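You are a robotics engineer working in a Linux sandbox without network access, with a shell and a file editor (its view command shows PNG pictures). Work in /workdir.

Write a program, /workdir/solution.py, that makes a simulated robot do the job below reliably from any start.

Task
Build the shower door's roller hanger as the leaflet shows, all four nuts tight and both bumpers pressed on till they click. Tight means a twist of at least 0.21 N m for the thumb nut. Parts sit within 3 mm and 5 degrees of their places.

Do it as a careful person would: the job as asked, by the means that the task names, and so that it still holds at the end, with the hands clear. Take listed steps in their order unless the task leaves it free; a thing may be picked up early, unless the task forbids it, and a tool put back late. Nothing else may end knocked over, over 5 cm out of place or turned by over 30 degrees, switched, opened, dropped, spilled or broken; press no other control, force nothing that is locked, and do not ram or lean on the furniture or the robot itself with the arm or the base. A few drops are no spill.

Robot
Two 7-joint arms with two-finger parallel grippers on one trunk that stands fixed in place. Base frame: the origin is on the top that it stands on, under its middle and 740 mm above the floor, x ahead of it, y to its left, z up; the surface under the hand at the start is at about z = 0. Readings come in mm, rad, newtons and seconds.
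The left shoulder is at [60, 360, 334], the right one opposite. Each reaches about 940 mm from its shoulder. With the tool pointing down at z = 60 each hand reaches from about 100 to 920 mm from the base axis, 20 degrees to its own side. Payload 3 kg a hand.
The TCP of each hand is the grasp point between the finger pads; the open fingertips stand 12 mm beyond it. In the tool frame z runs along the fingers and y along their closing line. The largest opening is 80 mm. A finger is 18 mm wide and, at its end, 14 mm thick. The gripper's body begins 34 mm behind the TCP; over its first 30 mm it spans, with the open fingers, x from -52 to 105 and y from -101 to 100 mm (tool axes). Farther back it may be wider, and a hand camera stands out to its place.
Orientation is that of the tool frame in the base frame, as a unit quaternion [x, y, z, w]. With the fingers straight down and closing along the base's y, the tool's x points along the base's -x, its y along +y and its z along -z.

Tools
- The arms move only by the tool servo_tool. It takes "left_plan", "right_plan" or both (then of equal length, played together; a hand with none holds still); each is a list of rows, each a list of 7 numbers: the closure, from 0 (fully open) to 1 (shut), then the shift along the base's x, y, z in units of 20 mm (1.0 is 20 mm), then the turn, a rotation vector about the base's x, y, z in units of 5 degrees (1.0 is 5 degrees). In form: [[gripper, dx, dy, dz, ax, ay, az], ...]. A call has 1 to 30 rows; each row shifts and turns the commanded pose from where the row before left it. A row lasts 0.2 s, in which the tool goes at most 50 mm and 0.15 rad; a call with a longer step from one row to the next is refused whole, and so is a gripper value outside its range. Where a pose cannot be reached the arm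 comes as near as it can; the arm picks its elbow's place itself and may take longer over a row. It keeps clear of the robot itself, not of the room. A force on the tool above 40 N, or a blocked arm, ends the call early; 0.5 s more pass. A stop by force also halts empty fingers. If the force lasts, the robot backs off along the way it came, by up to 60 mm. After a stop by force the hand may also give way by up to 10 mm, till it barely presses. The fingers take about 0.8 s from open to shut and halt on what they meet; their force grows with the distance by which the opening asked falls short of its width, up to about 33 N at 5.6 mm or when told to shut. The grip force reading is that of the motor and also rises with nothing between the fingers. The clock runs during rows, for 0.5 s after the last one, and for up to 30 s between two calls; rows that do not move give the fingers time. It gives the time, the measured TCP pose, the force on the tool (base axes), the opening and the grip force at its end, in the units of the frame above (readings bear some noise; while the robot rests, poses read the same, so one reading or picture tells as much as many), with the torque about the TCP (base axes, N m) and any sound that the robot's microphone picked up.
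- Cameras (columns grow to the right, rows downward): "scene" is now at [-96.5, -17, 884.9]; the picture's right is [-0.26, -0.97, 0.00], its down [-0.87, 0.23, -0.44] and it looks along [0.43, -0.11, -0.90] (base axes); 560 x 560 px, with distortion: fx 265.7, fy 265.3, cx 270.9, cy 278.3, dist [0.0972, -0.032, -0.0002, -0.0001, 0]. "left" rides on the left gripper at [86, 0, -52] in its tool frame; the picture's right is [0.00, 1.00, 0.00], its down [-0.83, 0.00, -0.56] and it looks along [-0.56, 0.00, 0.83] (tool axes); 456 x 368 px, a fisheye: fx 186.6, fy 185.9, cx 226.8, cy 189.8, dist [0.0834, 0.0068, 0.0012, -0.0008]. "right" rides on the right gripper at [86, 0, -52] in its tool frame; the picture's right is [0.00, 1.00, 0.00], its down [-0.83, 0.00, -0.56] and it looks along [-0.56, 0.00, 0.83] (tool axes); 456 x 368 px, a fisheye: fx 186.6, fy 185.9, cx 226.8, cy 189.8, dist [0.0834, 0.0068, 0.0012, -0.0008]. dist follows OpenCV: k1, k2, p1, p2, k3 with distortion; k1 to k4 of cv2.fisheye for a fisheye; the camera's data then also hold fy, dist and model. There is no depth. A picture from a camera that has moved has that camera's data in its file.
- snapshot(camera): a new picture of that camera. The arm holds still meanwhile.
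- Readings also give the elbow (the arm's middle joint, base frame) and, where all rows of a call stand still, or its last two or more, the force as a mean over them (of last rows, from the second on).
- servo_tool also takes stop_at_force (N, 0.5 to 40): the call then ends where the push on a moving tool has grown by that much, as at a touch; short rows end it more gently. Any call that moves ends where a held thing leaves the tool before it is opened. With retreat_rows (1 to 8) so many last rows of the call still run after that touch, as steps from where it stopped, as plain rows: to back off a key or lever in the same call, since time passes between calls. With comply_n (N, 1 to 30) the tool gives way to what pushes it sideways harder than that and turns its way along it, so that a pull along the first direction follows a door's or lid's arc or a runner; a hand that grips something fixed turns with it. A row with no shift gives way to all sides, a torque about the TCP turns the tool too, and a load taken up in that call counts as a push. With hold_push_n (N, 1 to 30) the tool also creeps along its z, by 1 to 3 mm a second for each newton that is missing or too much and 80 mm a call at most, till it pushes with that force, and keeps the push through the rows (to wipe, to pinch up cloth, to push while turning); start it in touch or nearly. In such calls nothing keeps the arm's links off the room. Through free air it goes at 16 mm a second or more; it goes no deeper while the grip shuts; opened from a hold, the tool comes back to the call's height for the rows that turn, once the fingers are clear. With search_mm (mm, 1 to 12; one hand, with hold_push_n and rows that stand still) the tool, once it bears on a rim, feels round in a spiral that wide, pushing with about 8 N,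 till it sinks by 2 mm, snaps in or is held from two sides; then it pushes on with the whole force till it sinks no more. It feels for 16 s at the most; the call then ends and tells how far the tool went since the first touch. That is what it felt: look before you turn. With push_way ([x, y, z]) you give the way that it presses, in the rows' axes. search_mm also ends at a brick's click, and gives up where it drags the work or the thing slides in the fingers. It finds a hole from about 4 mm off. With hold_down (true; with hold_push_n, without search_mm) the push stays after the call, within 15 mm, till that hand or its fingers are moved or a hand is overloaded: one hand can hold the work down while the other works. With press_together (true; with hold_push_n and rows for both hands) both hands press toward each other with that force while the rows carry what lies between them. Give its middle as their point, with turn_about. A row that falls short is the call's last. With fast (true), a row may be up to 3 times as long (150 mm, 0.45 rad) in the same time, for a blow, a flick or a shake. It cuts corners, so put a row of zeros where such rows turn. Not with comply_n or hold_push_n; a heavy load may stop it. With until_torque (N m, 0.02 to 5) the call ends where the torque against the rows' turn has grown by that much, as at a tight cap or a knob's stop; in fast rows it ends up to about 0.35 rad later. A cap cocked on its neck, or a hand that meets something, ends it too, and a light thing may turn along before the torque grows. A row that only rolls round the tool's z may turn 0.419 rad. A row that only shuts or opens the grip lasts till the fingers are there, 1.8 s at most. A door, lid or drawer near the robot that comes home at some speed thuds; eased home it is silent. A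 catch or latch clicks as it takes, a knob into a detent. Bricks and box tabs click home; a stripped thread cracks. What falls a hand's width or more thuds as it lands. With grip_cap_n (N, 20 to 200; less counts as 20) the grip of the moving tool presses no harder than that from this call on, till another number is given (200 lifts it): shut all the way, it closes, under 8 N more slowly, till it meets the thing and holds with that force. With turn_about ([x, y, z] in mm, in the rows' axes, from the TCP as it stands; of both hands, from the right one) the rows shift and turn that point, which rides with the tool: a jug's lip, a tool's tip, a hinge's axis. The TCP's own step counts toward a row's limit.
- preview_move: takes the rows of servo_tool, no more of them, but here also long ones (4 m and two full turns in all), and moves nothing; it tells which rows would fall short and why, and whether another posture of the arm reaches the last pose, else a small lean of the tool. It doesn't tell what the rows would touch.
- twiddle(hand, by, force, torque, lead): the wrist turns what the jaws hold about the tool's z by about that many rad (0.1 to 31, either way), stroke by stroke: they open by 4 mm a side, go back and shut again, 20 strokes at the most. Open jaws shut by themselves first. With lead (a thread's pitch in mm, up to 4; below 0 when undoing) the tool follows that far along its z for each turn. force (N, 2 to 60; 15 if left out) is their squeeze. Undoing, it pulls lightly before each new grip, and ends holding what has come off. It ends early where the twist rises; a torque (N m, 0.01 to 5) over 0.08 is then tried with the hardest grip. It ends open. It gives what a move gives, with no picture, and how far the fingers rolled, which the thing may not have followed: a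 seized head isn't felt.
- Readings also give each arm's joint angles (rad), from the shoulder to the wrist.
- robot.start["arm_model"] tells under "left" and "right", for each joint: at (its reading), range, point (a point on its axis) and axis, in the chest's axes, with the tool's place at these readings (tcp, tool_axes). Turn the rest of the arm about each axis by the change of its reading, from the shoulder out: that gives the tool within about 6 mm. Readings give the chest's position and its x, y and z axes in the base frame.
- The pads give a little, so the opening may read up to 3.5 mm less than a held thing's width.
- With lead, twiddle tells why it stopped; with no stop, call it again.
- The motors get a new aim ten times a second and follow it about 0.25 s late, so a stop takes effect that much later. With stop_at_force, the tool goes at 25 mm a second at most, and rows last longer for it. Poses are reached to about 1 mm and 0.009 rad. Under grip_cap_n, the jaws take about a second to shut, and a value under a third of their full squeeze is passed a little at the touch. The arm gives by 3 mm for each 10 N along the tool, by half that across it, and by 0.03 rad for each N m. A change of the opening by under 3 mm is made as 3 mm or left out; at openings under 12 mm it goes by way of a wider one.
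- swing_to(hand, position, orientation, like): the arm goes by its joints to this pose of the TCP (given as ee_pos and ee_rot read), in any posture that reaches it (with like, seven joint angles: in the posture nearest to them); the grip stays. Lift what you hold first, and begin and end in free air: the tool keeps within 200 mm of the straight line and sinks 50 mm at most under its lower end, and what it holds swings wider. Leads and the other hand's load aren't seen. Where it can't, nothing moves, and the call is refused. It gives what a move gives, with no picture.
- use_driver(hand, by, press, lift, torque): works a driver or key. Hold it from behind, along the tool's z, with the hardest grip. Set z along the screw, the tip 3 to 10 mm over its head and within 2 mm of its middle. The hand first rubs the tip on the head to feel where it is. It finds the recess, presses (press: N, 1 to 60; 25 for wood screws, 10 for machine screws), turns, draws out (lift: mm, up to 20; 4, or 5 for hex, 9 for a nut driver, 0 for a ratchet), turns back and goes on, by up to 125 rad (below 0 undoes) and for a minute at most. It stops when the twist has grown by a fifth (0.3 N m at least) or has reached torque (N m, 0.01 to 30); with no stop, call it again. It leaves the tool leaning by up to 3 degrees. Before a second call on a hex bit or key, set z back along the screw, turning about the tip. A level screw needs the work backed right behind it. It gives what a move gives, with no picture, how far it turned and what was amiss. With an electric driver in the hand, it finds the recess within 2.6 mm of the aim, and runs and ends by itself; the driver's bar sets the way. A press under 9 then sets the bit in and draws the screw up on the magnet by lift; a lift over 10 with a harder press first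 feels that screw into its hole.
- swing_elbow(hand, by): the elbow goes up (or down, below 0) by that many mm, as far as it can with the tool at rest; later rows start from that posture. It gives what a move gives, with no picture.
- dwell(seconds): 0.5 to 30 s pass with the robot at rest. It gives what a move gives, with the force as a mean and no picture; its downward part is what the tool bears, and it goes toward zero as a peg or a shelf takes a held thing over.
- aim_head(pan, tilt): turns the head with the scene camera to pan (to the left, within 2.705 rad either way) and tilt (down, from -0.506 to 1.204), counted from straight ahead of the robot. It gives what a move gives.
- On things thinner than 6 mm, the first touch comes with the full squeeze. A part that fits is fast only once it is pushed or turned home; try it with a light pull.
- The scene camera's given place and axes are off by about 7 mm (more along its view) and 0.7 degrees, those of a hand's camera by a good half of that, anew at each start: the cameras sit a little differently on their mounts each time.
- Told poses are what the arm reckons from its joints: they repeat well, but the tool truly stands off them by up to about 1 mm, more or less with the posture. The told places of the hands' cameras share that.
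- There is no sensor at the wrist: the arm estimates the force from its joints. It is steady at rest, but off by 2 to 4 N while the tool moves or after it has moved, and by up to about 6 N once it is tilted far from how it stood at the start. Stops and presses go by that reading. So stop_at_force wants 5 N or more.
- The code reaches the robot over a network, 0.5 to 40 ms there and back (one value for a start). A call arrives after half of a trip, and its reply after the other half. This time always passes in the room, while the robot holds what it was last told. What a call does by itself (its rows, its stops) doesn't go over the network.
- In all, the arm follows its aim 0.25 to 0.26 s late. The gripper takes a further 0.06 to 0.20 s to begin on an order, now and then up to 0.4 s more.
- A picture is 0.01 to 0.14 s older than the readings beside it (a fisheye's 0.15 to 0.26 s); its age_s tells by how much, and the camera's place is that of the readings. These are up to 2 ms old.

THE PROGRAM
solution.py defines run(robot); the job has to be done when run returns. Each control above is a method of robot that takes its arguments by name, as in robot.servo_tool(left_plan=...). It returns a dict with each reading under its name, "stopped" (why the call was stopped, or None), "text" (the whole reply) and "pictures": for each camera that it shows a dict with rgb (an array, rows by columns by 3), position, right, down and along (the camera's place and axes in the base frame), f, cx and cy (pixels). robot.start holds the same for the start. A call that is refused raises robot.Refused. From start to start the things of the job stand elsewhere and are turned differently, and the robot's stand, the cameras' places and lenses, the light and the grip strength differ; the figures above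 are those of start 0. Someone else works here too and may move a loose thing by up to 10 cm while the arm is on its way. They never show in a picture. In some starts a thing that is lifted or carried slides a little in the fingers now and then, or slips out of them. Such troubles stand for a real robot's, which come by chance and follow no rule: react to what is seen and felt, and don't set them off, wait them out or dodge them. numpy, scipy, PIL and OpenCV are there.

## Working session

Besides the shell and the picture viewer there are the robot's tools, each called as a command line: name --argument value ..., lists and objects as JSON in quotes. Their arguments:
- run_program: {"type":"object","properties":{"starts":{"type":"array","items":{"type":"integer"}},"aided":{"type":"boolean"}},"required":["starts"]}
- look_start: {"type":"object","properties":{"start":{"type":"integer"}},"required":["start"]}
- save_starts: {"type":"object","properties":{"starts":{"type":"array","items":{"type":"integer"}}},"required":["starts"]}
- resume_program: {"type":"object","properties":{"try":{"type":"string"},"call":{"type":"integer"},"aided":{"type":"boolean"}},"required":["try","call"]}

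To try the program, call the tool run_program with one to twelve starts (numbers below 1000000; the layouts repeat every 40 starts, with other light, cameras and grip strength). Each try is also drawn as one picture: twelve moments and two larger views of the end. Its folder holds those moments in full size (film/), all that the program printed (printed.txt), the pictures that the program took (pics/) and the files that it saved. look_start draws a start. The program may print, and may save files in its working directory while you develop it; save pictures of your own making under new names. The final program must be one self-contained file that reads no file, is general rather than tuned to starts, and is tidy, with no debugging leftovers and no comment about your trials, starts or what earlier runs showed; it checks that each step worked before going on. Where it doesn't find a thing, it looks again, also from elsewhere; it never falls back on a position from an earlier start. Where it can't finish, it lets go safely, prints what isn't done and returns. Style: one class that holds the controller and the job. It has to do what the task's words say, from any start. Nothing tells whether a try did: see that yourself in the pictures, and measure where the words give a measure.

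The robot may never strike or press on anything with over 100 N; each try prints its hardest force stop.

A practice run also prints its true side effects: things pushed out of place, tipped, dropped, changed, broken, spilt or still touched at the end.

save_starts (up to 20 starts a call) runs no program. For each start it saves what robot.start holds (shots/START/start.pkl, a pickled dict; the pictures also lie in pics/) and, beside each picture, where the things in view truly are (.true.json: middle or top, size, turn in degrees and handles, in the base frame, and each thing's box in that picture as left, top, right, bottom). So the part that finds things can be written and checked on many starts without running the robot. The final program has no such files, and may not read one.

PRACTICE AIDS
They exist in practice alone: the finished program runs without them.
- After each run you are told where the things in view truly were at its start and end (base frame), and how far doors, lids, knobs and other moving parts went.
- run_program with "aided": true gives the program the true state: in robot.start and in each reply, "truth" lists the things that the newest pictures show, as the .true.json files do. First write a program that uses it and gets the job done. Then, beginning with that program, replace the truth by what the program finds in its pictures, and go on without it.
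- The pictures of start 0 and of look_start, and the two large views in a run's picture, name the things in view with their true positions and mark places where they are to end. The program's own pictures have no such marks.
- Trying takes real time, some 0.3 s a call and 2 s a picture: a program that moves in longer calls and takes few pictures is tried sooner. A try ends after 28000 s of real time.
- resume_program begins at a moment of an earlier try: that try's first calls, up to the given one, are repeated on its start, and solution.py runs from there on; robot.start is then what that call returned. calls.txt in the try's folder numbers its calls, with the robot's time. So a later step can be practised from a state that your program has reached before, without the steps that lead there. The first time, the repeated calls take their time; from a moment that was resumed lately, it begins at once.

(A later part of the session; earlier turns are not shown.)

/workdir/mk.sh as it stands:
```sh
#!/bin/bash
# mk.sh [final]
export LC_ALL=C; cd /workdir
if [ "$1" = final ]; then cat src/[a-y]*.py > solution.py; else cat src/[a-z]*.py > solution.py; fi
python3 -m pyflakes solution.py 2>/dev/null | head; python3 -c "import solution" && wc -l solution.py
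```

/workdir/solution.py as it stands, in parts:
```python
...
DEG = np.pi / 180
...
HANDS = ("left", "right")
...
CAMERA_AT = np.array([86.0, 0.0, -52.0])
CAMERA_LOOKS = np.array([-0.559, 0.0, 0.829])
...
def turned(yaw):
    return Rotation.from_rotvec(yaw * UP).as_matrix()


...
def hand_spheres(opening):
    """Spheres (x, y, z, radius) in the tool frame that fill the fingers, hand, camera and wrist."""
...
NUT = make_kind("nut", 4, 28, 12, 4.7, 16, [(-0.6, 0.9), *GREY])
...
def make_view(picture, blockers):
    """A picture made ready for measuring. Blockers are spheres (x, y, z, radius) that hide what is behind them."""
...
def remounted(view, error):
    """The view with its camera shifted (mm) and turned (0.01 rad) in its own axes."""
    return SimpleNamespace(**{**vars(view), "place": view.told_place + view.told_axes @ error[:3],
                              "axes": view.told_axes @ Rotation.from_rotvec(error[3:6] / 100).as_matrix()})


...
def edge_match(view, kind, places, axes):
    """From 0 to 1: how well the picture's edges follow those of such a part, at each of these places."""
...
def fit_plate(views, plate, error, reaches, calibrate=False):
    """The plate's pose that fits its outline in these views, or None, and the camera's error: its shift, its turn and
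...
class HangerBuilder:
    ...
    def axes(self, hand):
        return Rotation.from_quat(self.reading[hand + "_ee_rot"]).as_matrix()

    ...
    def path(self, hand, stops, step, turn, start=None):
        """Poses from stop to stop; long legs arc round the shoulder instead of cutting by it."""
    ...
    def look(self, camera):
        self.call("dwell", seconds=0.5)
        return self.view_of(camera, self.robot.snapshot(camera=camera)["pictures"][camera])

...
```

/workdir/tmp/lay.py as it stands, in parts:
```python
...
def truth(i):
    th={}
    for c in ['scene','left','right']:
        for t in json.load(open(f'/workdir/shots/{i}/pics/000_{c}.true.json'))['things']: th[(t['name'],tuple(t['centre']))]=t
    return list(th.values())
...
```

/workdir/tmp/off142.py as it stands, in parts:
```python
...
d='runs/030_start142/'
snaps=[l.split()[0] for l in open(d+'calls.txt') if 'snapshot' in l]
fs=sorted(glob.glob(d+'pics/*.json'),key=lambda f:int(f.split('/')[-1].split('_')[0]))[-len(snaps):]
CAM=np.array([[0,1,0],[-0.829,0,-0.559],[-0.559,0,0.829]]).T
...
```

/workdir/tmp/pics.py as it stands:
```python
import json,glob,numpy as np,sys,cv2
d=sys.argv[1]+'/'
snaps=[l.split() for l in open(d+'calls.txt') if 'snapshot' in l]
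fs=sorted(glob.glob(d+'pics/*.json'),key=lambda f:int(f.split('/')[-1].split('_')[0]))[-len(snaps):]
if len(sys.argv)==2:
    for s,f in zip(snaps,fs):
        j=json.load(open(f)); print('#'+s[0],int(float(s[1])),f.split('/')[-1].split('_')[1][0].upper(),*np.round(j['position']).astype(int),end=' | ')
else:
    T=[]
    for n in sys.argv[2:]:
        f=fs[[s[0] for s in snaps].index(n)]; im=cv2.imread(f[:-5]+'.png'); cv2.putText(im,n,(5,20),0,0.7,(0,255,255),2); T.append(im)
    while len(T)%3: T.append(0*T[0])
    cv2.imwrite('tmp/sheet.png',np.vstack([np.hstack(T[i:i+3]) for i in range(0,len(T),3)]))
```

```bash
cd /workdir && cat > tmp/post.py <<'E'
import sys,json,glob,pickle,numpy as np
sys.path.insert(0,'/workdir')
from solution import *
from PIL import Image
np.set_printoptions(suppress=True,precision=2,linewidth=200)
d=sys.argv[1]+'/'
snaps=[l.split() for l in open(d+'calls.txt') if 'snapshot' in l]
fs=sorted(glob.glob(d+'pics/*.json'),key=lambda f:int(f.split('/')[-1].split('_')[0]))[-len(snaps):]
def load(i,opening=80):
    f=fs[i]; p=json.load(open(f)); p['rgb']=np.array(Image.open(f[:-5]+'.png').convert('RGB'))
    v=make_view(p,np.zeros((0,4)))
    C=np.column_stack([[0,1,0],np.cross(CAMERA_LOOKS,[0,1,0]),CAMERA_LOOKS]); A=v.axes@C.T; tcp=v.place-A@CAMERA_AT
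    s=hand_spheres(opening)[:-6]; v.blockers=np.c_[tcp+s[:,:3]@A.T,s[:,3]+2]; v.tcp=tcp; v.A=A; v.hand='left' if 'left' in f.split('/')[-1] else 'right'
    return v
plate=np.array([float(x) for x in sys.argv[2].split(',')]); err={}
for h in HANDS:
    I=[i for i,f in enumerate(fs) if h in f.split('/')[-1]][:3]
    pl,err[h]=fit_plate([load(i) for i in I],plate,np.zeros(7),(20,12,6,3,2),True); print(h,pl,err[h])
plate=pl
for i,s in enumerate(snaps):
    v=load(i,30)
    if abs(v.tcp[2]-90)<4 and v.A[2,2]<-0.99 and np.linalg.norm(v.tcp[:2]-plate[:2])<125:
        w=remounted(v,err[v.hand]); pl,_=fit_plate([w],plate,err[v.hand],(18,10,5,3,2))
        if pl is not None: plate=pl
        extra=''
        if len(sys.argv)>3 and s[0] in sys.argv[3:]:
            off=np.mgrid[-4:4.1:.5,-2:2.1:.5,-6:8:.5].reshape(3,-1).T; base=np.array([0,0,NUT.grip-NUT.height/2])
            sc=edge_match(w,NUT,v.tcp+(base+off)@v.A.T,np.eye(3)); extra=(off[sc.argmax()],sc.max().round(2))
        print(s[0],v.hand,None if pl is None else np.r_[pl[:3],pl[3]/DEG],'tcp on plate',(v.tcp-plate[:3])@turned(plate[3]),extra)
E
python3 tmp/post.py runs/035_start151 330,-50,0,-0.02 217 282 450 518 557 666 670
```

```text
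left [330.51 -49.62  -0.     0.  ] [-2.45  1.48 -1.68 -0.42  0.27 -0.98 -0.11]
right [330.28 -50.27  -0.    -0.  ] [ 0.83  0.35 -8.57 -0.07  0.2   0.19 -0.08]
76 right [330.14 -50.35  -0.26  -0.1 ] tcp on plate [26.86 70.66 90.82] 
84 right [330.14 -50.39  -0.24  -0.11] tcp on plate [26.43 69.7  90.57] 
102 left [330.27 -49.51   0.32   0.11] tcp on plate [ 25.59 -70.19  90.42] 
111 left [330.28 -49.54   0.53   0.12] tcp on plate [ 26.6  -70.35  89.89] 
125 left [330.52 -49.39   0.25   0.03] tcp on plate [26.16 69.89 90.41] 
134 left [330.65 -49.44   0.51   0.06] tcp on plate [25.74 70.75 90.92] 
150 right [330.31 -50.69  -0.05  -0.04] tcp on plate [ 26.79 -68.75  90.29] 
156 right [330.51 -50.58   0.21  -0.19] tcp on plate [ 26.15 -69.72  90.27] 
171 right [330.5  -50.37   0.17  -0.1 ] tcp on plate [26.18 70.7  89.93] 
180 right [330.58 -50.54   0.37  -0.09] tcp on plate [24.48 70.12 90.78] 
195 right [330.41 -50.57  -0.04  -0.16] tcp on plate [ 26.22 -69.77  90.89] 
203 right [330.34 -50.57   0.04  -0.18] tcp on plate [ 25.07 -71.14  90.55] 
217 right [330.5  -50.4    0.11  -0.1 ] tcp on plate [26.07 69.45 90.33] (array([-1.,  0.,  1.]), np.float64(0.62))
267 right [330.3  -50.27  -0.32  -0.39] tcp on plate [25.56 69.97 90.83] 
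282 right [330.5  -50.09   0.24  -0.37] tcp on plate [ 25.67 -70.56  90.6 ] (array([-2.,  0.,  2.]), np.float64(0.57))
334 right [330.44 -50.39   0.17  -0.46] tcp on plate [ 26.14 -70.48  90.64] 
352 left [323.41 -52.25  11.17  -0.32] tcp on plate [-25.62   2.43  80.05] 
361 left [330.77 -49.64   0.33  -0.29] tcp on plate [-32.77   1.81  90.33] 
376 left [330.67 -49.52   0.48  -0.25] tcp on plate [-32.41  46.36  90.5 ] 
385 left [330.93 -49.52   0.28  -0.24] tcp on plate [-33.33  45.93  90.12] 
403 right [330.42 -50.65   0.13  -0.54] tcp on plate [-32.   -44.11  90.5 ] 
411 right [330.63 -50.57  -0.26  -0.54] tcp on plate [-33.27 -45.31  90.43] 
426 right [330.52 -50.58   0.01  -0.56] tcp on plate [-33.01  -0.62  90.72] 
432 right [330.56 -50.82  -0.2   -0.54] tcp on plate [-32.65  -0.73  90.52] 
450 left [330.46 -49.6    0.23  -0.3 ] tcp on plate [-32.05  44.16  90.25] (array([-0.5,  0. ,  1.5]), np.float64(0.58))
503 left [330.74 -48.72   0.44  -0.23] tcp on plate [-32.7   45.36  90.32] 
518 left [330.22 -48.65   0.01  -0.29] tcp on plate [-33.27 -45.02  90.6 ] (array([-2.,  0.,  2.]), np.float64(0.63))
557 left [328.44 -47.58   0.24  -1.35] tcp on plate [-30.01 -46.15  89.82] (array([-2.5,  0. ,  4. ]), np.float64(0.61))
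666 left [322.67 -45.64   0.38  -4.3 ] tcp on plate [-24.38 -47.65  90.41] (array([-2.,  0.,  2.]), np.float64(0.49))
670 left [322.51 -45.64   0.54  -4.29] tcp on plate [-32.96 -44.81  90.42] (array([-2.,  0.,  2.]), np.float64(0.59))
724 left [322.12 -44.32  -0.11  -5.25] tcp on plate [-30.74 -45.49  90.36] 
758 left [322.3  -44.03   0.51  -5.24] tcp on plate [-32.85 102.15  90.63] 
768 left [321.98 -44.02   0.5   -5.27] tcp on plate [-33.   103.46  90.11] 
840 left [322.08 -44.54   0.13  -5.34] tcp on plate [ -32.38 -102.33   90.57] 
```

```bash
cd /workdir && ./mk.sh final && cmp solution.py tmp/final_035.py && echo same
```

```text
1914 solution.py
same
```

run_program --starts '[155,156,157,158,159,160,161,163,174,186,194,222]'

```text
start 155: the program ran to its end; ended at 1038 s after 686 calls; force stops 0; side effects: none; picture: runs/037_start155/film.png
truly, at the start (base frame, mm): gasket strip middle [294.0, -312.0, 14.0], turned -125.0 degrees; clamp bar middle [351.0, -353.0, 15.0], turned -125.0 degrees; axle bush middle [342.0, 115.0, 10.0], turned -97.0 degrees; door roller middle [209.0, 215.0, 8.0], turned -36.0 degrees; thick washer middle [386.0, 273.0, 21.0], turned -71.0 degrees; pane sleeve middle [332.0, 385.0, 5.0], turned -11.0 degrees; axle bush middle [523.0, 245.0, 10.0], turned -25.0 degrees; door roller middle [288.0, 320.0, 8.0], turned 19.0 degrees; thick washer middle [405.0, 217.0, 21.0], turned -71.0 degrees; pane sleeve middle [531.0, 302.0, 5.0], turned -68.0 degrees; thumb nut middle [474.0, -441.0, 6.0], turned 127.0 degrees; thumb nut middle [373.0, -454.0, 6.0], turned -53.0 degrees; end bumper middle [457.0, -352.0, 9.0], turned 73.0 degrees; thumb nut middle [218.0, -130.0, 6.0], turned -157.0 degrees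; thumb nut middle [481.0, -233.0, 6.0], turned 121.0 degrees; end bumper middle [465.0, -68.0, 9.0], turned 70.0 degrees
truly, at the end (base frame, mm): gasket strip middle [297.0, -50.0, 10.0], turned -91.0 degrees; clamp bar middle [297.0, -49.0, 25.0], turned -91.0 degrees; door roller middle [357.0, 20.0, 19.0], turned 8.0 degrees; thick washer middle [355.0, -120.0, 30.0], turned -116.0 degrees; door roller middle [355.0, -120.0, 19.0], turned -41.0 degrees; thick washer middle [358.0, 19.0, 30.0], turned 2.0 degrees; thumb nut middle [355.0, -121.0, 39.0], turned 123.0 degrees; thumb nut middle [296.0, -94.0, 34.0], turned -27.0 degrees; end bumper middle [299.0, 54.0, 19.0], turned 85.0 degrees; thumb nut middle [298.0, -4.0, 34.0], turned -179.0 degrees; thumb nut middle [357.0, 19.0, 39.0], turned 73.0 degrees; end bumper middle [295.0, -152.0, 19.0], turned -91.0 degrees
The roller hanger is built.

start 156: the program ran to its end; ended at 1136 s after 780 calls; force stops 0; side effects: none; picture: runs/037_start156/film.png
truly, at the start (base frame, mm): gasket strip middle [370.0, -318.0, 14.0], turned -98.0 degrees; clamp bar middle [440.0, -328.0, 15.0], turned -98.0 degrees; axle bush middle [482.0, -86.0, 10.0], turned -66.0 degrees; door roller middle [159.0, -86.0, 8.0], turned -133.0 degrees; thick washer middle [383.0, 270.0, 21.0], turned -57.0 degrees; pane sleeve middle [123.0, 106.0, 5.0], turned 174.0 degrees; axle bush middle [173.0, 258.0, 10.0], turned -45.0 degrees; door roller middle [287.0, 405.0, 8.0], turned -133.0 degrees; thick washer middle [416.0, 220.0, 21.0], turned -57.0 degrees; pane sleeve middle [464.0, 62.0, 5.0], turned -32.0 degrees; thumb nut middle [292.0, -287.0, 6.0], turned 158.0 degrees; thumb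 nut middle [432.0, -11.0, 6.0], turned 89.0 degrees; end bumper middle [526.0, -300.0, 9.0], turned -33.0 degrees; thumb nut middle [381.0, -208.0, 6.0], turned -20.0 degrees; thumb nut middle [231.0, -307.0, 6.0], turned -9.0 degrees; end bumper middle [495.0, -10.0, 9.0], turned 18.0 degrees
truly, at the end (base frame, mm): gasket strip middle [295.0, -49.0, 10.0], turned -91.0 degrees; clamp bar middle [296.0, -49.0, 25.0], turned -92.0 degrees; door roller middle [356.0, 20.0, 19.0], turned 120.0 degrees; door roller middle [353.0, -120.0, 19.0], turned 1.0 degrees; thumb nut middle [297.0, -4.0, 34.0], turned 132.0 degrees; thumb nut middle [356.0, 20.0, 39.0], turned 98.0 degrees; end bumper middle [298.0, 54.0, 19.0], turned -61.0 degrees; thumb nut middle [353.0, -120.0, 39.0], turned -112.0 degrees; thumb nut middle [295.0, -94.0, 34.0], turned -64.0 degrees; end bumper middle [293.0, -152.0, 19.0], turned -85.0 degrees
The roller hanger is built.

start 157: the program ran to its end; ended at 1131 s after 765 calls; force stops 0; side effects: none; picture: runs/037_start157/film.png
truly, at the start (base frame, mm): gasket strip middle [391.0, -175.0, 14.0], turned -96.0 degrees; clamp bar middle [460.0, -182.0, 15.0], turned -96.0 degrees; axle bush middle [511.0, 213.0, 10.0], turned -13.0 degrees; door roller middle [211.0, 87.0, 8.0], turned -2.0 degrees; thick washer middle [404.0, 359.0, 21.0], turned -108.0 degrees; pane sleeve middle [564.0, 382.0, 5.0], turned -159.0 degrees; axle bush middle [497.0, 91.0, 10.0], turned -132.0 degrees; door roller middle [200.0, 274.0, 8.0], turned -63.0 degrees; thick washer middle [385.0, 302.0, 21.0], turned -108.0 degrees; pane sleeve middle [483.0, 303.0, 5.0], turned -125.0 degrees; thumb nut middle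 [317.0, -104.0, 6.0], turned 94.0 degrees; thumb nut middle [479.0, 24.0, 6.0], turned 134.0 degrees; end bumper middle [213.0, -43.0, 9.0], turned 66.0 degrees; thumb nut middle [155.0, -50.0, 6.0], turned 112.0 degrees; thumb nut middle [312.0, -191.0, 6.0], turned 104.0 degrees; end bumper middle [435.0, 99.0, 9.0], turned -85.0 degrees
truly, at the end (base frame, mm): gasket strip middle [295.0, 102.0, 10.0], turned -91.0 degrees; clamp bar middle [296.0, 103.0, 25.0], turned -92.0 degrees; door roller middle [356.0, 171.0, 19.0], turned -19.0 degrees; thick washer middle [353.0, 32.0, 30.0], turned 160.0 degrees; door roller middle [353.0, 31.0, 19.0], turned -87.0 degrees; thumb nut middle [296.0, 148.0, 34.0], turned 50.0 degrees; thumb nut middle [356.0, 171.0, 39.0], turned 43.0 degrees; end bumper middle [298.0, 206.0, 19.0], turned -67.0 degrees; thumb nut middle [294.0, 58.0, 34.0], turned 25.0 degrees; thumb nut middle [353.0, 31.0, 39.0], turned 71.0 degrees; end bumper middle [293.0, 0.0, 19.0], turned 19.0 degrees
Trouble: the clamp bar slipped out of the fingers.
The roller hanger is built.

start 158: the program ran to its end; ended at 1403 s after 913 calls; force stops 0; side effects: none; picture: runs/037_start158/film.png
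truly, at the start (base frame, mm): gasket strip middle [370.0, -482.0, 14.0], turned -76.0 degrees; clamp bar middle [437.0, -465.0, 15.0], turned -76.0 degrees; axle bush middle [481.0, -250.0, 10.0], turned -65.0 degrees; door roller middle [110.0, -239.0, 8.0], turned -169.0 degrees; thick washer middle [517.0, 35.0, 21.0], turned -111.0 degrees; pane sleeve middle [295.0, 210.0, 5.0], turned 135.0 degrees; axle bush middle [325.0, -68.0, 10.0], turned -38.0 degrees; door roller middle [363.0, 80.0, 8.0], turned -142.0 degrees; thick washer middle [495.0, -21.0, 21.0], turned -111.0 degrees; pane sleeve middle [199.0, -68.0, 5.0], turned -107.0 degrees; thumb nut middle [508.0, -374.0, 6.0], turned 42.0 degrees; thumb nut middle [295.0, -454.0, 6.0], turned 75.0 degrees; end bumper middle [196.0, -525.0, 9.0], turned -73.0 degrees; thumb nut middle [364.0, -610.0, 6.0], turned 58.0 degrees; thumb nut middle [210.0, -404.0, 6.0], turned 100.0 degrees; end bumper middle [156.0, -672.0, 9.0], turned 137.0 degrees
truly, at the end (base frame, mm): gasket strip middle [299.0, -250.0, 10.0], turned -90.0 degrees; clamp bar middle [297.0, -249.0, 25.0], turned -90.0 degrees; door roller middle [357.0, -320.0, 19.0], turned 150.0 degrees; door roller middle [358.0, -180.0, 19.0], turned -172.0 degrees; thick washer middle [356.0, -320.0, 30.0], turned -7.0 degrees; thumb nut middle [356.0, -320.0, 39.0], turned 16.0 degrees; thumb nut middle [298.0, -205.0, 34.0], turned -20.0 degrees; end bumper middle [299.0, -147.0, 19.0], turned -167.0 degrees; thumb nut middle [358.0, -180.0, 39.0], turned 94.0 degrees; thumb nut middle [298.0, -295.0, 34.0], turned -74.0 degrees; end bumper middle [297.0, -353.0, 19.0], turned 27.0 degrees
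Trouble: the washer slipped out of the fingers.
Trouble: the nut slipped out of the fingers.
Trouble: the clamp bar slipped out of the fingers.
The roller hanger is built.

start 159: the program ran to its end; ended at 1296 s after 841 calls; force stops 0; side effects: none; picture: runs/037_start159/film.png
truly, at the start (base frame, mm): gasket strip middle [449.0, -122.0, 14.0], turned -125.0 degrees; clamp bar middle [506.0, -162.0, 15.0], turned -125.0 degrees; axle bush middle [452.0, 461.0, 10.0], turned 176.0 degrees; door roller middle [402.0, 535.0, 8.0], turned 161.0 degrees; thick washer middle [326.0, 465.0, 21.0], turned -100.0 degrees; pane sleeve middle [515.0, 166.0, 5.0], turned 54.0 degrees; axle bush middle [519.0, 355.0, 10.0], turned 72.0 degrees; door roller middle [185.0, 237.0, 8.0], turned -2.0 degrees; thick washer middle [316.0, 406.0, 21.0], turned -100.0 degrees; pane sleeve middle [290.0, 558.0, 5.0], turned 16.0 degrees; thumb nut middle [297.0, -76.0, 6.0], turned 22.0 degrees; thumb nut middle [444.0, -9.0, 6.0], turned 168.0 degrees; end bumper middle [356.0, -49.0, 9.0], turned 36.0 degrees; thumb nut middle [223.0, 72.0, 6.0], turned 108.0 degrees; thumb nut middle [151.0, -133.0, 6.0], turned -115.0 degrees; end bumper middle [142.0, 25.0, 9.0], turned -100.0 degrees
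truly, at the end (base frame, mm): gasket strip middle [293.0, 154.0, 10.0], turned -94.0 degrees; clamp bar middle [295.0, 154.0, 25.0], turned -93.0 degrees; door roller middle [356.0, 221.0, 19.0], turned 144.0 degrees; thick washer middle [349.0, 81.0, 30.0], turned -117.0 degrees; door roller middle [349.0, 82.0, 19.0], turned -32.0 degrees; thick washer middle [357.0, 221.0, 30.0], turned -48.0 degrees; thumb nut middle [349.0, 81.0, 39.0], turned -52.0 degrees; thumb nut middle [357.0, 221.0, 39.0], turned 146.0 degrees; end bumper middle [300.0, 257.0, 19.0], turned 65.0 degrees; thumb nut middle [297.0, 199.0, 34.0], turned 98.0 degrees; thumb nut middle [291.0, 110.0, 34.0], turned -144.0 degrees; end bumper middle [288.0, 52.0, 19.0], turned -147.0 degrees
Trouble: the washer slipped out of the fingers.
Trouble: the bumper slipped out of the fingers.
The roller hanger is built.

start 160: the program ran to its end; ended at 1107 s after 763 calls; force stops 0; side effects: none; picture: runs/037_start160/film.png
truly, at the start (base frame, mm): gasket strip middle [325.0, -281.0, 14.0], turned -91.0 degrees; clamp bar middle [395.0, -283.0, 15.0], turned -91.0 degrees; axle bush middle [465.0, 257.0, 10.0], turned -117.0 degrees; door roller middle [423.0, 183.0, 8.0], turned 113.0 degrees; thick washer middle [435.0, 107.0, 21.0], turned -84.0 degrees; pane sleeve middle [414.0, 282.0, 5.0], turned 167.0 degrees; axle bush middle [237.0, 57.0, 10.0], turned -16.0 degrees; door roller middle [197.0, -107.0, 8.0], turned 2.0 degrees; thick washer middle [441.0, 47.0, 21.0], turned -84.0 degrees; pane sleeve middle [268.0, 146.0, 5.0], turned -109.0 degrees; thumb nut middle [327.0, -389.0, 6.0], turned 104.0 degrees; thumb nut middle [465.0, -104.0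, 6.0], turned -98.0 degrees; end bumper middle [201.0, -277.0, 9.0], turned 81.0 degrees; thumb nut middle [206.0, -469.0, 6.0], turned 0.0 degrees; thumb nut middle [110.0, -103.0, 6.0], turned -27.0 degrees; end bumper middle [234.0, -221.0, 9.0], turned 51.0 degrees
truly, at the end (base frame, mm): gasket strip middle [294.0, -50.0, 10.0], turned -90.0 degrees; clamp bar middle [296.0, -50.0, 25.0], turned -90.0 degrees; door roller middle [353.0, 20.0, 19.0], turned 67.0 degrees; thick washer middle [354.0, 20.0, 30.0], turned -99.0 degrees; door roller middle [354.0, -119.0, 19.0], turned -14.0 degrees; thumb nut middle [295.0, -5.0, 34.0], turned 70.0 degrees; thumb nut middle [354.0, 20.0, 39.0], turned -170.0 degrees; end bumper middle [295.0, 53.0, 19.0], turned -158.0 degrees; thumb nut middle [295.0, -95.0, 34.0], turned 29.0 degrees; thumb nut middle [354.0, -120.0, 39.0], turned -70.0 degrees; end bumper middle [295.0, -153.0, 19.0], turned -35.0 degrees
The roller hanger is built.

start 161: the program ran to its end; ended at 1129 s after 733 calls; force stops 1, the hardest at 40 N; side effects: none; picture: runs/037_start161/film.png
truly, at the start (base frame, mm): gasket strip middle [277.0, -218.0, 14.0], turned -86.0 degrees; clamp bar middle [347.0, -212.0, 15.0], turned -86.0 degrees; axle bush middle [381.0, 536.0, 10.0], turned 113.0 degrees; door roller middle [197.0, 212.0, 8.0], turned 1.0 degrees; thick washer middle [406.0, 398.0, 21.0], turned -74.0 degrees; pane sleeve middle [307.0, 261.0, 5.0], turned 124.0 degrees; axle bush middle [279.0, 410.0, 10.0], turned 114.0 degrees; door roller middle [513.0, 346.0, 8.0], turned -92.0 degrees; thick washer middle [423.0, 341.0, 21.0], turned -74.0 degrees; pane sleeve middle [478.0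, 279.0, 5.0], turned -61.0 degrees; thumb nut middle [446.0, 122.0, 6.0], turned 148.0 degrees; thumb nut middle [191.0, -217.0, 6.0], turned 135.0 degrees; end bumper middle [196.0, -114.0, 9.0], turned -146.0 degrees; thumb nut middle [197.0, 24.0, 6.0], turned 92.0 degrees; thumb nut middle [484.0, 17.0, 6.0], turned -157.0 degrees; end bumper middle [68.0, -87.0, 9.0], turned -79.0 degrees
truly, at the end (base frame, mm): gasket strip middle [299.0, 100.0, 10.0], turned -92.0 degrees; clamp bar middle [299.0, 102.0, 25.0], turned -92.0 degrees; door roller middle [355.0, 29.0, 19.0], turned -17.0 degrees; thick washer middle [355.0, 29.0, 30.0], turned -61.0 degrees; door roller middle [359.0, 170.0, 19.0], turned -138.0 degrees; thick washer middle [359.0, 169.0, 30.0], turned -16.0 degrees; thumb nut middle [355.0, 29.0, 39.0], turned 118.0 degrees; thumb nut middle [297.0, 56.0, 34.0], turned 38.0 degrees; end bumper middle [295.0, -2.0, 19.0], turned -91.0 degrees; thumb nut middle [299.0, 146.0, 34.0], turned 84.0 degrees; thumb nut middle [359.0, 169.0, 39.0], turned 136.0 degrees; end bumper middle [301.0, 204.0, 19.0], turned 175.0 degrees
The roller hanger is built.

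start 163: the program ran to its end; ended at 1215 s after 797 calls; force stops 0; side effects: none; picture: runs/037_start163/film.png
truly, at the start (base frame, mm): gasket strip middle [344.0, -148.0, 14.0], turned -118.0 degrees; clamp bar middle [406.0, -181.0, 15.0], turned -118.0 degrees; axle bush middle [383.0, 274.0, 10.0], turned 143.0 degrees; door roller middle [75.0, 85.0, 8.0], turned 134.0 degrees; thick washer middle [264.0, 388.0, 21.0], turned -58.0 degrees; pane sleeve middle [413.0, 498.0, 5.0], turned -76.0 degrees; axle bush middle [170.0, 136.0, 10.0], turned -73.0 degrees; door roller middle [317.0, 573.0, 8.0], turned 54.0 degrees; thick washer middle [295.0, 337.0, 21.0], turned -58.0 degrees; pane sleeve middle [202.0, 248.0, 5.0], turned 145.0 degrees; thumb nut middle [254.0, -90.0, 6.0], turned -7.0 degrees; thumb nut middle [156.0, 29.0, 6.0], turned -71.0 degrees; end bumper middle [449.0, -77.0, 9.0], turned -94.0 degrees; thumb nut middle [261.0, -242.0, 6.0], turned 71.0 degrees; thumb nut middle [396.0, 50.0, 6.0], turned -119.0 degrees; end bumper middle [120.0, -68.0, 9.0], turned -96.0 degrees
truly, at the end (base frame, mm): gasket strip middle [247.0, 101.0, 10.0], turned -91.0 degrees; clamp bar middle [246.0, 102.0, 25.0], turned -91.0 degrees; door roller middle [305.0, 31.0, 19.0], turned 27.0 degrees; thick washer middle [304.0, 31.0, 30.0], turned -88.0 degrees; pane sleeve middle [246.0, 57.0, 17.0], turned -167.0 degrees; door roller middle [306.0, 171.0, 19.0], turned -7.0 degrees; thick washer middle [307.0, 170.0, 30.0], turned 0.0 degrees; pane sleeve middle [247.0, 146.0, 17.0], turned -170.0 degrees; thumb nut middle [305.0, 31.0, 39.0], turned -85.0 degrees; thumb nut middle [247.0, 146.0, 34.0], turned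 -134.0 degrees; end bumper middle [245.0, -2.0, 19.0], turned 108.0 degrees; thumb nut middle [246.0, 56.0, 34.0], turned 49.0 degrees; thumb nut middle [307.0, 171.0, 39.0], turned -41.0 degrees; end bumper middle [248.0, 204.0, 19.0], turned -169.0 degrees
The roller hanger is built.

start 174: the program ran to its end; ended at 1232 s after 853 calls; force stops 0; side effects: none; picture: runs/037_start174/film.png
truly, at the start (base frame, mm): gasket strip middle [409.0, -186.0, 14.0], turned -90.0 degrees; clamp bar middle [479.0, -186.0, 15.0], turned -90.0 degrees; axle bush middle [437.0, 238.0, 10.0], turned 92.0 degrees; door roller middle [185.0, 137.0, 8.0], turned -107.0 degrees; thick washer middle [354.0, 285.0, 21.0], turned -79.0 degrees; pane sleeve middle [529.0, 369.0, 5.0], turned 98.0 degrees; axle bush middle [195.0, 207.0, 10.0], turned -42.0 degrees; door roller middle [316.0, 458.0, 8.0], turned -32.0 degrees; thick washer middle [365.0, 226.0, 21.0], turned -79.0 degrees; pane sleeve middle [271.0, 285.0, 5.0], turned 34.0 degrees; thumb nut middle [588.0, -259.0, 6.0], turned -85.0 degrees; thumb nut middle [450.0, -2.0, 6.0], turned 46.0 degrees; end bumper middle [359.0, -167.0, 9.0], turned 92.0 degrees; thumb nut middle [132.0, 14.0, 6.0], turned 137.0 degrees; thumb nut middle [227.0, -4.0, 6.0], turned -116.0 degrees; end bumper middle [119.0, -81.0, 9.0], turned -15.0 degrees
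truly, at the end (base frame, mm): gasket strip middle [299.0, 50.0, 10.0], turned -91.0 degrees; clamp bar middle [300.0, 49.0, 25.0], turned -91.0 degrees; door roller middle [359.0, 119.0, 19.0], turned -62.0 degrees; thick washer middle [357.0, -21.0, 30.0], turned -19.0 degrees; door roller middle [357.0, -21.0, 19.0], turned -3.0 degrees; thumb nut middle [298.0, 5.0, 34.0], turned -48.0 degrees; thumb nut middle [359.0, 119.0, 39.0], turned -1.0 degrees; end bumper middle [297.0, -53.0, 19.0], turned 62.0 degrees; thumb nut middle [300.0, 95.0, 34.0], turned 97.0 degrees; thumb nut middle [357.0, -21.0, 39.0], turned -89.0 degrees; end bumper middle [301.0, 153.0, 19.0], turned 18.0 degrees
The roller hanger is built.

start 186: the program ran to its end; ended at 1991 s after 1297 calls; force stops 0; side effects: none; picture: runs/037_start186/film.png
truly, at the start (base frame, mm): gasket strip middle [401.0, -556.0, 14.0], turned -80.0 degrees; clamp bar middle [470.0, -544.0, 15.0], turned -80.0 degrees; axle bush middle [365.0, 43.0, 10.0], turned -20.0 degrees; door roller middle [184.0, 18.0, 8.0], turned 48.0 degrees; thick washer middle [352.0, -22.0, 21.0], turned -56.0 degrees; pane sleeve middle [89.0, -231.0, 5.0], turned 63.0 degrees; axle bush middle [424.0, 54.0, 10.0], turned 152.0 degrees; door roller middle [561.0, 28.0, 8.0], turned 99.0 degrees; thick washer middle [386.0, -71.0, 21.0], turned -56.0 degrees; pane sleeve middle [254.0, -14.0, 5.0], turned 45.0 degrees; thumb nut middle [461.0, -229.0, 6.0], turned 125.0 degrees; end bumper middle [342.0, -401.0, 9.0], turned 10.0 degrees; thumb nut middle [176.0, -294.0, 6.0], turned 165.0 degrees; thumb nut middle [284.0, -550.0, 6.0], turned -98.0 degrees; end bumper middle [198.0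, -544.0, 9.0], turned 18.0 degrees; plate rest middle [436.0, -550.0, 6.0], turned -80.0 degrees
truly, at the end (base frame, mm): gasket strip middle [295.0, -251.0, 10.0], turned -91.0 degrees; clamp bar middle [295.0, -250.0, 25.0], turned -90.0 degrees; door roller middle [355.0, -320.0, 19.0], turned 18.0 degrees; thick washer middle [354.0, -320.0, 30.0], turned -117.0 degrees; door roller middle [355.0, -179.0, 19.0], turned 24.0 degrees; thumb nut middle [355.0, -180.0, 39.0], turned 17.0 degrees; thumb nut middle [296.0, -205.0, 34.0], turned 16.0 degrees; end bumper middle [296.0, -353.0, 19.0], turned -152.0 degrees; thumb nut middle [296.0, -295.0, 34.0], turned 118.0 degrees; thumb nut middle [355.0, -320.0, 39.0], turned -168.0 degrees; end bumper middle [296.0, -147.0, 19.0], turned 154.0 degrees
Trouble: the nut slipped out of the fingers.
Trouble: the clamp bar slipped out of the fingers.
Trouble: the fingers do not get down round the clamp bar.
Trouble: the fingers do not get down round the clamp bar.
Trouble: the fingers do not get down round the clamp bar.
Trouble: the fingers do not get down round the clamp bar.
Trouble: the clamp bar has tipped between the fingers.
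Trouble: the clamp bar slipped out of the fingers.
Trouble: the clamp bar slipped out of the fingers.
The roller hanger is built.

start 194: the program ran to its end; ended at 1262 s after 844 calls; force stops 0; side effects: none; picture: runs/037_start194/film.png
truly, at the start (base frame, mm): gasket strip middle [339.0, -255.0, 14.0], turned -83.0 degrees; clamp bar middle [409.0, -246.0, 15.0], turned -83.0 degrees; axle bush middle [596.0, 308.0, 10.0], turned -119.0 degrees; door roller middle [177.0, 61.0, 8.0], turned 32.0 degrees; thick washer middle [468.0, 316.0, 21.0], turned -83.0 degrees; pane sleeve middle [265.0, 449.0, 5.0], turned 78.0 degrees; axle bush middle [311.0, 211.0, 10.0], turned 94.0 degrees; door roller middle [197.0, 253.0, 8.0], turned 179.0 degrees; thick washer middle [475.0, 256.0, 21.0], turned -83.0 degrees; pane sleeve middle [274.0, 256.0, 5.0], turned 84.0 degrees; thumb nut middle [528.0, 69.0, 6.0], turned 87.0 degrees; thumb nut middle [423.0, 162.0, 6.0], turned 1.0 degrees; end bumper middle [465.0, -109.0, 9.0], turned 12.0 degrees; thumb nut middle [186.0, -238.0, 6.0], turned 75.0 degrees; thumb nut middle [487.0, -43.0, 6.0], turned 23.0 degrees; end bumper middle [151.0, -25.0, 9.0], turned -100.0 degrees
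truly, at the end (base frame, mm): gasket strip middle [294.0, 53.0, 10.0], turned -92.0 degrees; clamp bar middle [294.0, 52.0, 25.0], turned -92.0 degrees; door roller middle [355.0, 120.0, 19.0], turned -28.0 degrees; thick washer middle [352.0, -19.0, 30.0], turned -129.0 degrees; door roller middle [352.0, -18.0, 19.0], turned 162.0 degrees; thick washer middle [356.0, 121.0, 30.0], turned -130.0 degrees; thumb nut middle [296.0, 98.0, 34.0], turned 51.0 degrees; thumb nut middle [351.0, -19.0, 39.0], turned -43.0 degrees; end bumper middle [291.0, -50.0, 19.0], turned -168.0 degrees; thumb nut middle [293.0, 8.0, 34.0], turned -46.0 degrees; thumb nut middle [355.0, 121.0, 39.0], turned 10.0 degrees; end bumper middle [297.0, 156.0, 19.0], turned -169.0 degrees
The roller hanger is built.

start 222: the program ran to its end; ended at 1509 s after 1191 calls; force stops 0; side effects: none; picture: runs/037_start222/film.png
truly, at the start (base frame, mm): gasket strip middle [98.0, -182.0, 14.0], turned -130.0 degrees; clamp bar middle [152.0, -227.0, 15.0], turned -130.0 degrees; axle bush middle [612.0, 268.0, 10.0], turned 26.0 degrees; door roller middle [505.0, 149.0, 8.0], turned -68.0 degrees; thick washer middle [438.0, 52.0, 21.0], turned -127.0 degrees; pane sleeve middle [454.0, 331.0, 5.0], turned 65.0 degrees; axle bush middle [182.0, 165.0, 10.0], turned -111.0 degrees; door roller middle [323.0, 138.0, 8.0], turned 118.0 degrees; thick washer middle [402.0, 4.0, 21.0], turned -127.0 degrees; pane sleeve middle [271.0, 365.0, 5.0], turned 144.0 degrees; thumb nut middle [6.0, -188.0, 6.0], turned -13.0 degrees; thumb nut middle [-12.0, -95.0, 6.0], turned -12.0 degrees; end bumper middle [29.0, -141.0, 9.0], turned 83.0 degrees; thumb nut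 middle [288.0, -76.0, 6.0], turned -129.0 degrees; thumb nut middle [-112.0, 60.0, 6.0], turned -105.0 degrees; end bumper middle [11.0, 142.0, 9.0], turned -126.0 degrees
truly, at the end (base frame, mm): gasket strip middle [177.0, 39.0, 10.0], turned -137.0 degrees; clamp bar middle [177.0, 39.0, 25.0], turned -138.0 degrees; door roller middle [268.0, 45.0, 19.0], turned -98.0 degrees; thick washer middle [269.0, 44.0, 30.0], turned -159.0 degrees; door roller middle [167.0, -52.0, 19.0], turned 162.0 degrees; thumb nut middle [210.0, 70.0, 34.0], turned 39.0 degrees; thumb nut middle [144.0, 8.0, 34.0], turned -2.0 degrees; end bumper middle [253.0, 109.0, 19.0], turned 89.0 degrees; thumb nut middle [269.0, 44.0, 39.0], turned -178.0 degrees; thumb nut middle [166.0, -52.0, 39.0], turned -151.0 degrees; end bumper middle [102.0, -31.0, 19.0], turned 27.0 degrees
Trouble: the clamp bar has tipped between the fingers.
The roller hanger is built.
```

```bash
cd /workdir; python3 tmp/pics.py runs/037_start186 | tr '|' '\n' | awk '$2>700' | tr '\n' '|'
```

```text
 #494 704 L 308 -58 53 | #498 707 L 275 -78 111 | #509 719 L 381 -273 143 | #534 746 L 379 -273 143 | #541 762 R 459 -487 142 | #556 781 R 366 -6 190 | #560 784 R 343 -143 191 | #564 788 R 473 -95 191 | #568 806 R 331 -76 110 | #577 817 R 370 40 112 | #583 822 R 370 41 132 | #591 837 R 489 -95 198 | #595 841 R 577 -218 191 | #599 845 R 604 -82 190 | #603 848 R 474 -127 190 | #607 861 R 249 -252 190 | #611 865 R 370 -318 190 | #615 870 R 368 -182 191 | #619 889 R 601 -78 191 | #623 893 R 472 -132 190 | #627 898 R 583 -216 191 | #640 925 R 507 0 124 | #644 928 R 468 42 123 | #648 932 R 468 80 123 | #655 940 R 450 63 144 | #662 958 L 331 153 121 | #666 961 L 318 112 191 | #670 964 L 425 24 190 | #674 967 L 449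 159 192 | #689 998 L 422 17 191 | #693 1001 L 460 150 190 | #697 1004 L 326 118 190 | #710 1036 L 474 134 192 | #714 1040 L 335 140 190 | #718 1044 L 400 17 190 | #722 1063 L 340 157 122 | #734 1075 L 344 43 191 | #738 1078 L 480 71 191 | #742 1081 L 388 174 191 | #746 1104 L 469 41 122 | #758 1118 L 407 182 192 | #762 1122 L 327 68 191 | #766 1125 L 466 57 191 | #770 1145 L 341 156 122 | #781 1160 L 297 -166 143 | #785 1165 L 154 -2 103 | #791 1171 L 152 3 103 | #795 1179 L 242 -152 111 | #814 1196 L 225 -160 191 | #819 1207 L 248 -296 190 | #823 1211 L 355 -208 191 | #831 1241 L 282 -43 80 | #839 1260 R 246 -143 150 | #845 1267 R 223 -100 150 | #853 1286 L 266 -78 122 | #857 1290 L 336 -170 191 | #861 1294 L 224 -91 191 | #865 1299 L 211 -230 191 | #873 1328 L 325 -7 83 | #882 1351 R 243 -114 147 | #886 1355 R 200 -105 190 | #890 1359 R 257 -232 191 | #894 1363 R 339 -120 190 | #910 1405 L 190 46 115 | #916 1411 L 191 44 115 | #920 1419 L 284 -119 111 | #934 1434 L 248 -171 191 | #938 1437 L 331 -59 190 | #942 1443 L 193 -43 192 | #946 1464 L 184 -19 110 | #957 1477 L 296 -165 144 | #966 1487 L 296 -164 142 | #973 1502 R 140 -487 145 | #983 1519 R 227 -32 161 | #989 1525 R 256 -50 146 | #996 1540 L 153 -40 113 | #1007 1553 L 320 -122 142 | #1054 1644 L 384 -212 142 | #1058 1648 L 264 -206 52 | #1070 1662 L 287 -70 60 | #1076 1668 L 308 -59 54 | #1080 1671 L 276 -78 113 | #1091 1684 L 381 -273 143 | #1153 1789 L 380 -320 143 | #1160 1806 R 212 -538 145 | #1171 1819 R 226 -734 61 | #1177 1825 R 204 -746 53 | #1181 1829 R 386 -724 191 | #1185 1832 R 324 -601 189 | #1189 1835 R 248 -715 191 | #1193 1843 R 229 -682 116 | #1203 1858 R 252 -74 143 | #1213 1869 R 252 -71 142 | #1217 1874 R 341 -401 146 | #1226 1889 R 179 -41 144 | #1232 1895 R 198 -40 140 | #1236 1900 R 241 -41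 147 | #1247 1914 R 334 -94 61 | #1253 1920 R 355 -106 55 | #1257 1924 R 164 -13 190 | #1261 1928 R 253 -119 191 | #1265 1931 R 301 10 191 | #1274 1955 L 139 -43 92 | #1282 1966 L 319 -260 124 | #1292 1978 L 320 -261 113 |
```

View /workdir/runs/037_start186/film.png

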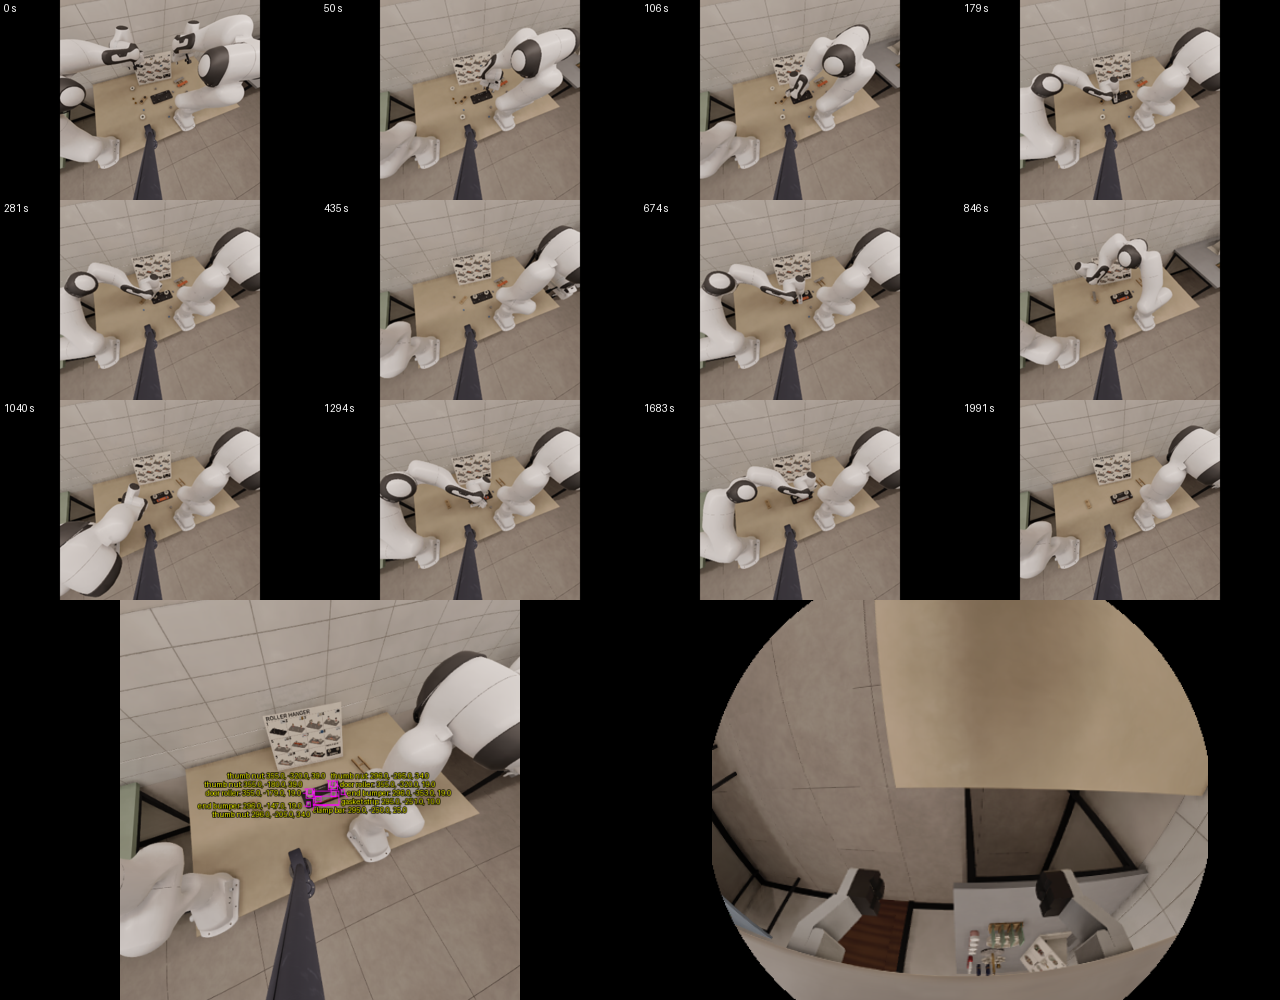

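```bash
cd /workdir && python3 tmp/pics.py runs/037_start186 560 568 577 583 640 648 655 662 670 722 746 770
```

```text
(no output)
```

View /workdir/tmp/sheet.png

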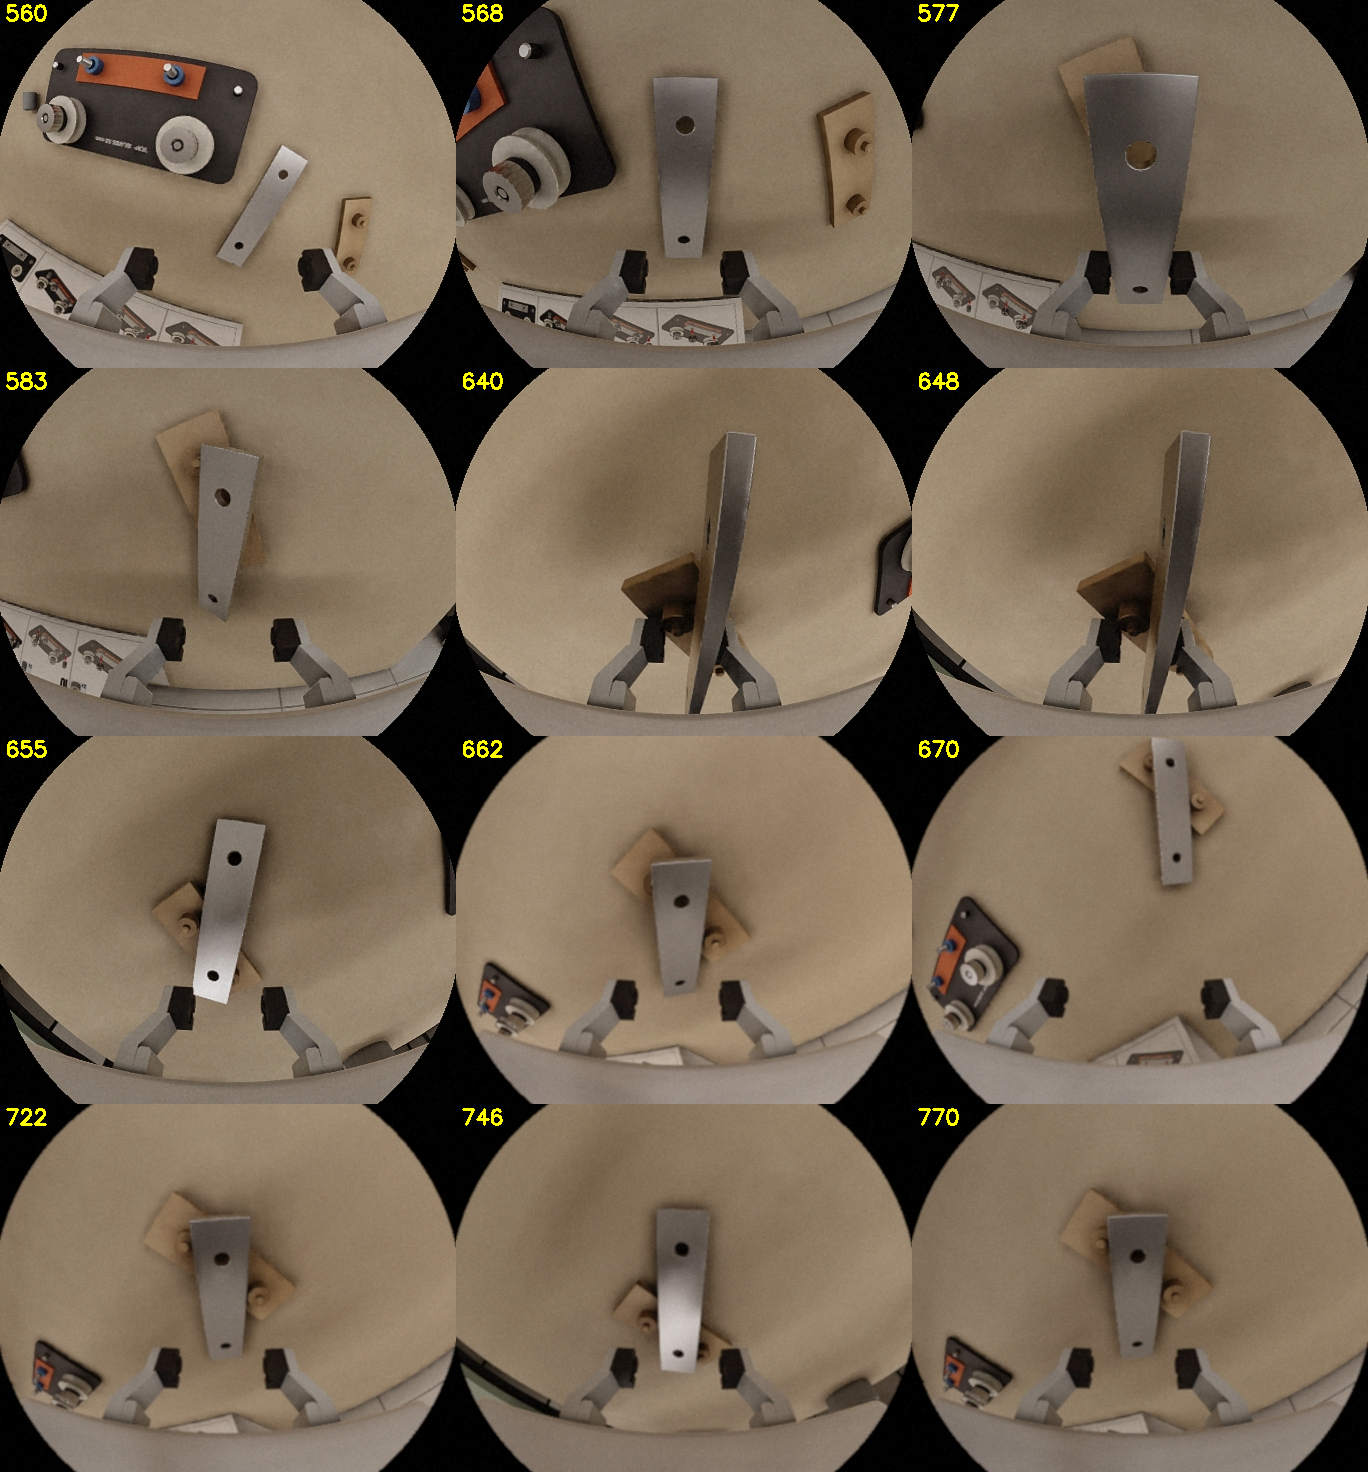

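```bash
cd /workdir && python3 tmp/pics.py runs/037_start186 | tr '|' '\n' | awk '$2<=700' | tr '\n' '|'; sed -n '/^def bare/,/^def /p;/^def colours_at/,/^def /p' src/a2_vision.py
```

```text
#8 10 L 242 -182 163 | #12 14 L 329 -166 163 | #16 19 L 411 -300 163 | #20 23 L 320 80 260 | #24 29 L 80 80 261 | #28 34 L 561 80 260 | #32 39 L 400 400 261 | #38 51 R 290 -280 195 | #42 56 R 291 -290 193 | #46 60 R 372 -255 164 | #50 65 R 319 -240 260 | #54 71 R 240 -560 260 | #58 77 R 80 -81 260 | #62 82 R 479 -80 261 | #66 89 R 559 -559 261 | #70 96 R 341 31 117 | #79 107 R 272 -202 142 | #89 119 R 271 -202 141 | #95 132 L 289 0 117 | #104 144 L 272 -344 143 | #112 153 L 273 -343 143 | #116 158 L 485 71 112 | #127 171 L 378 -97 142 | #136 181 L 378 -96 143 | #140 185 L 244 79 112 | #148 196 L 440 -298 143 | #156 206 L 440 -298 142 | #160 209 L 428 2 128 | #168 218 L 399 -107 143 | #177 227 L 399 -106 142 | #181 230 L 375 61 128 | #192 243 L 440 -298 142 | #210 261 L 439 -298 142 | #214 264 L 536 -187 114 | #225 276 L 432 -138 143 | #289 386 L 442 -176 142 | #296 400 R 264 -531 144 | #308 420 R 398 63 150 | #314 426 R 417 54 143 | #321 444 L 353 41 115 | #332 455 L 389 -22 191 | #336 460 L 520 24 191 | #340 464 L 415 115 190 | #344 472 L 442 124 113 | #353 484 L 440 -299 142 | #402 576 L 443 -330 143 | #409 591 R 389 -497 141 | #421 613 R 371 40 134 | #427 619 R 382 40 133 | #434 636 L 352 40 110 | #445 651 L 296 -165 143 | #452 659 L 297 -165 143 | #456 663 L 276 68 111 | #467 675 L 319 -122 142 | #473 682 L 318 -123 142 | #477 685 L 151 -124 54 | #488 698 L 288 -70 61 | |def bare(colours):
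    """Which of these colours are the table's own, lit or in shadow."""
    return np.all(np.abs(colours - [-0.15, 0.04, 0.01]) < [0.5, 0.11, 0.05], -1)


def colours_at(view, points):
def colours_at(view, points):
    return sample(view.colour, project(view, points)) - view.table


def skin(thing):
```

```bash
cd /workdir && python3 tmp/pics.py runs/037_start186 20 62 160 181 314 332 427 556 942
```

```text
(no output)
```

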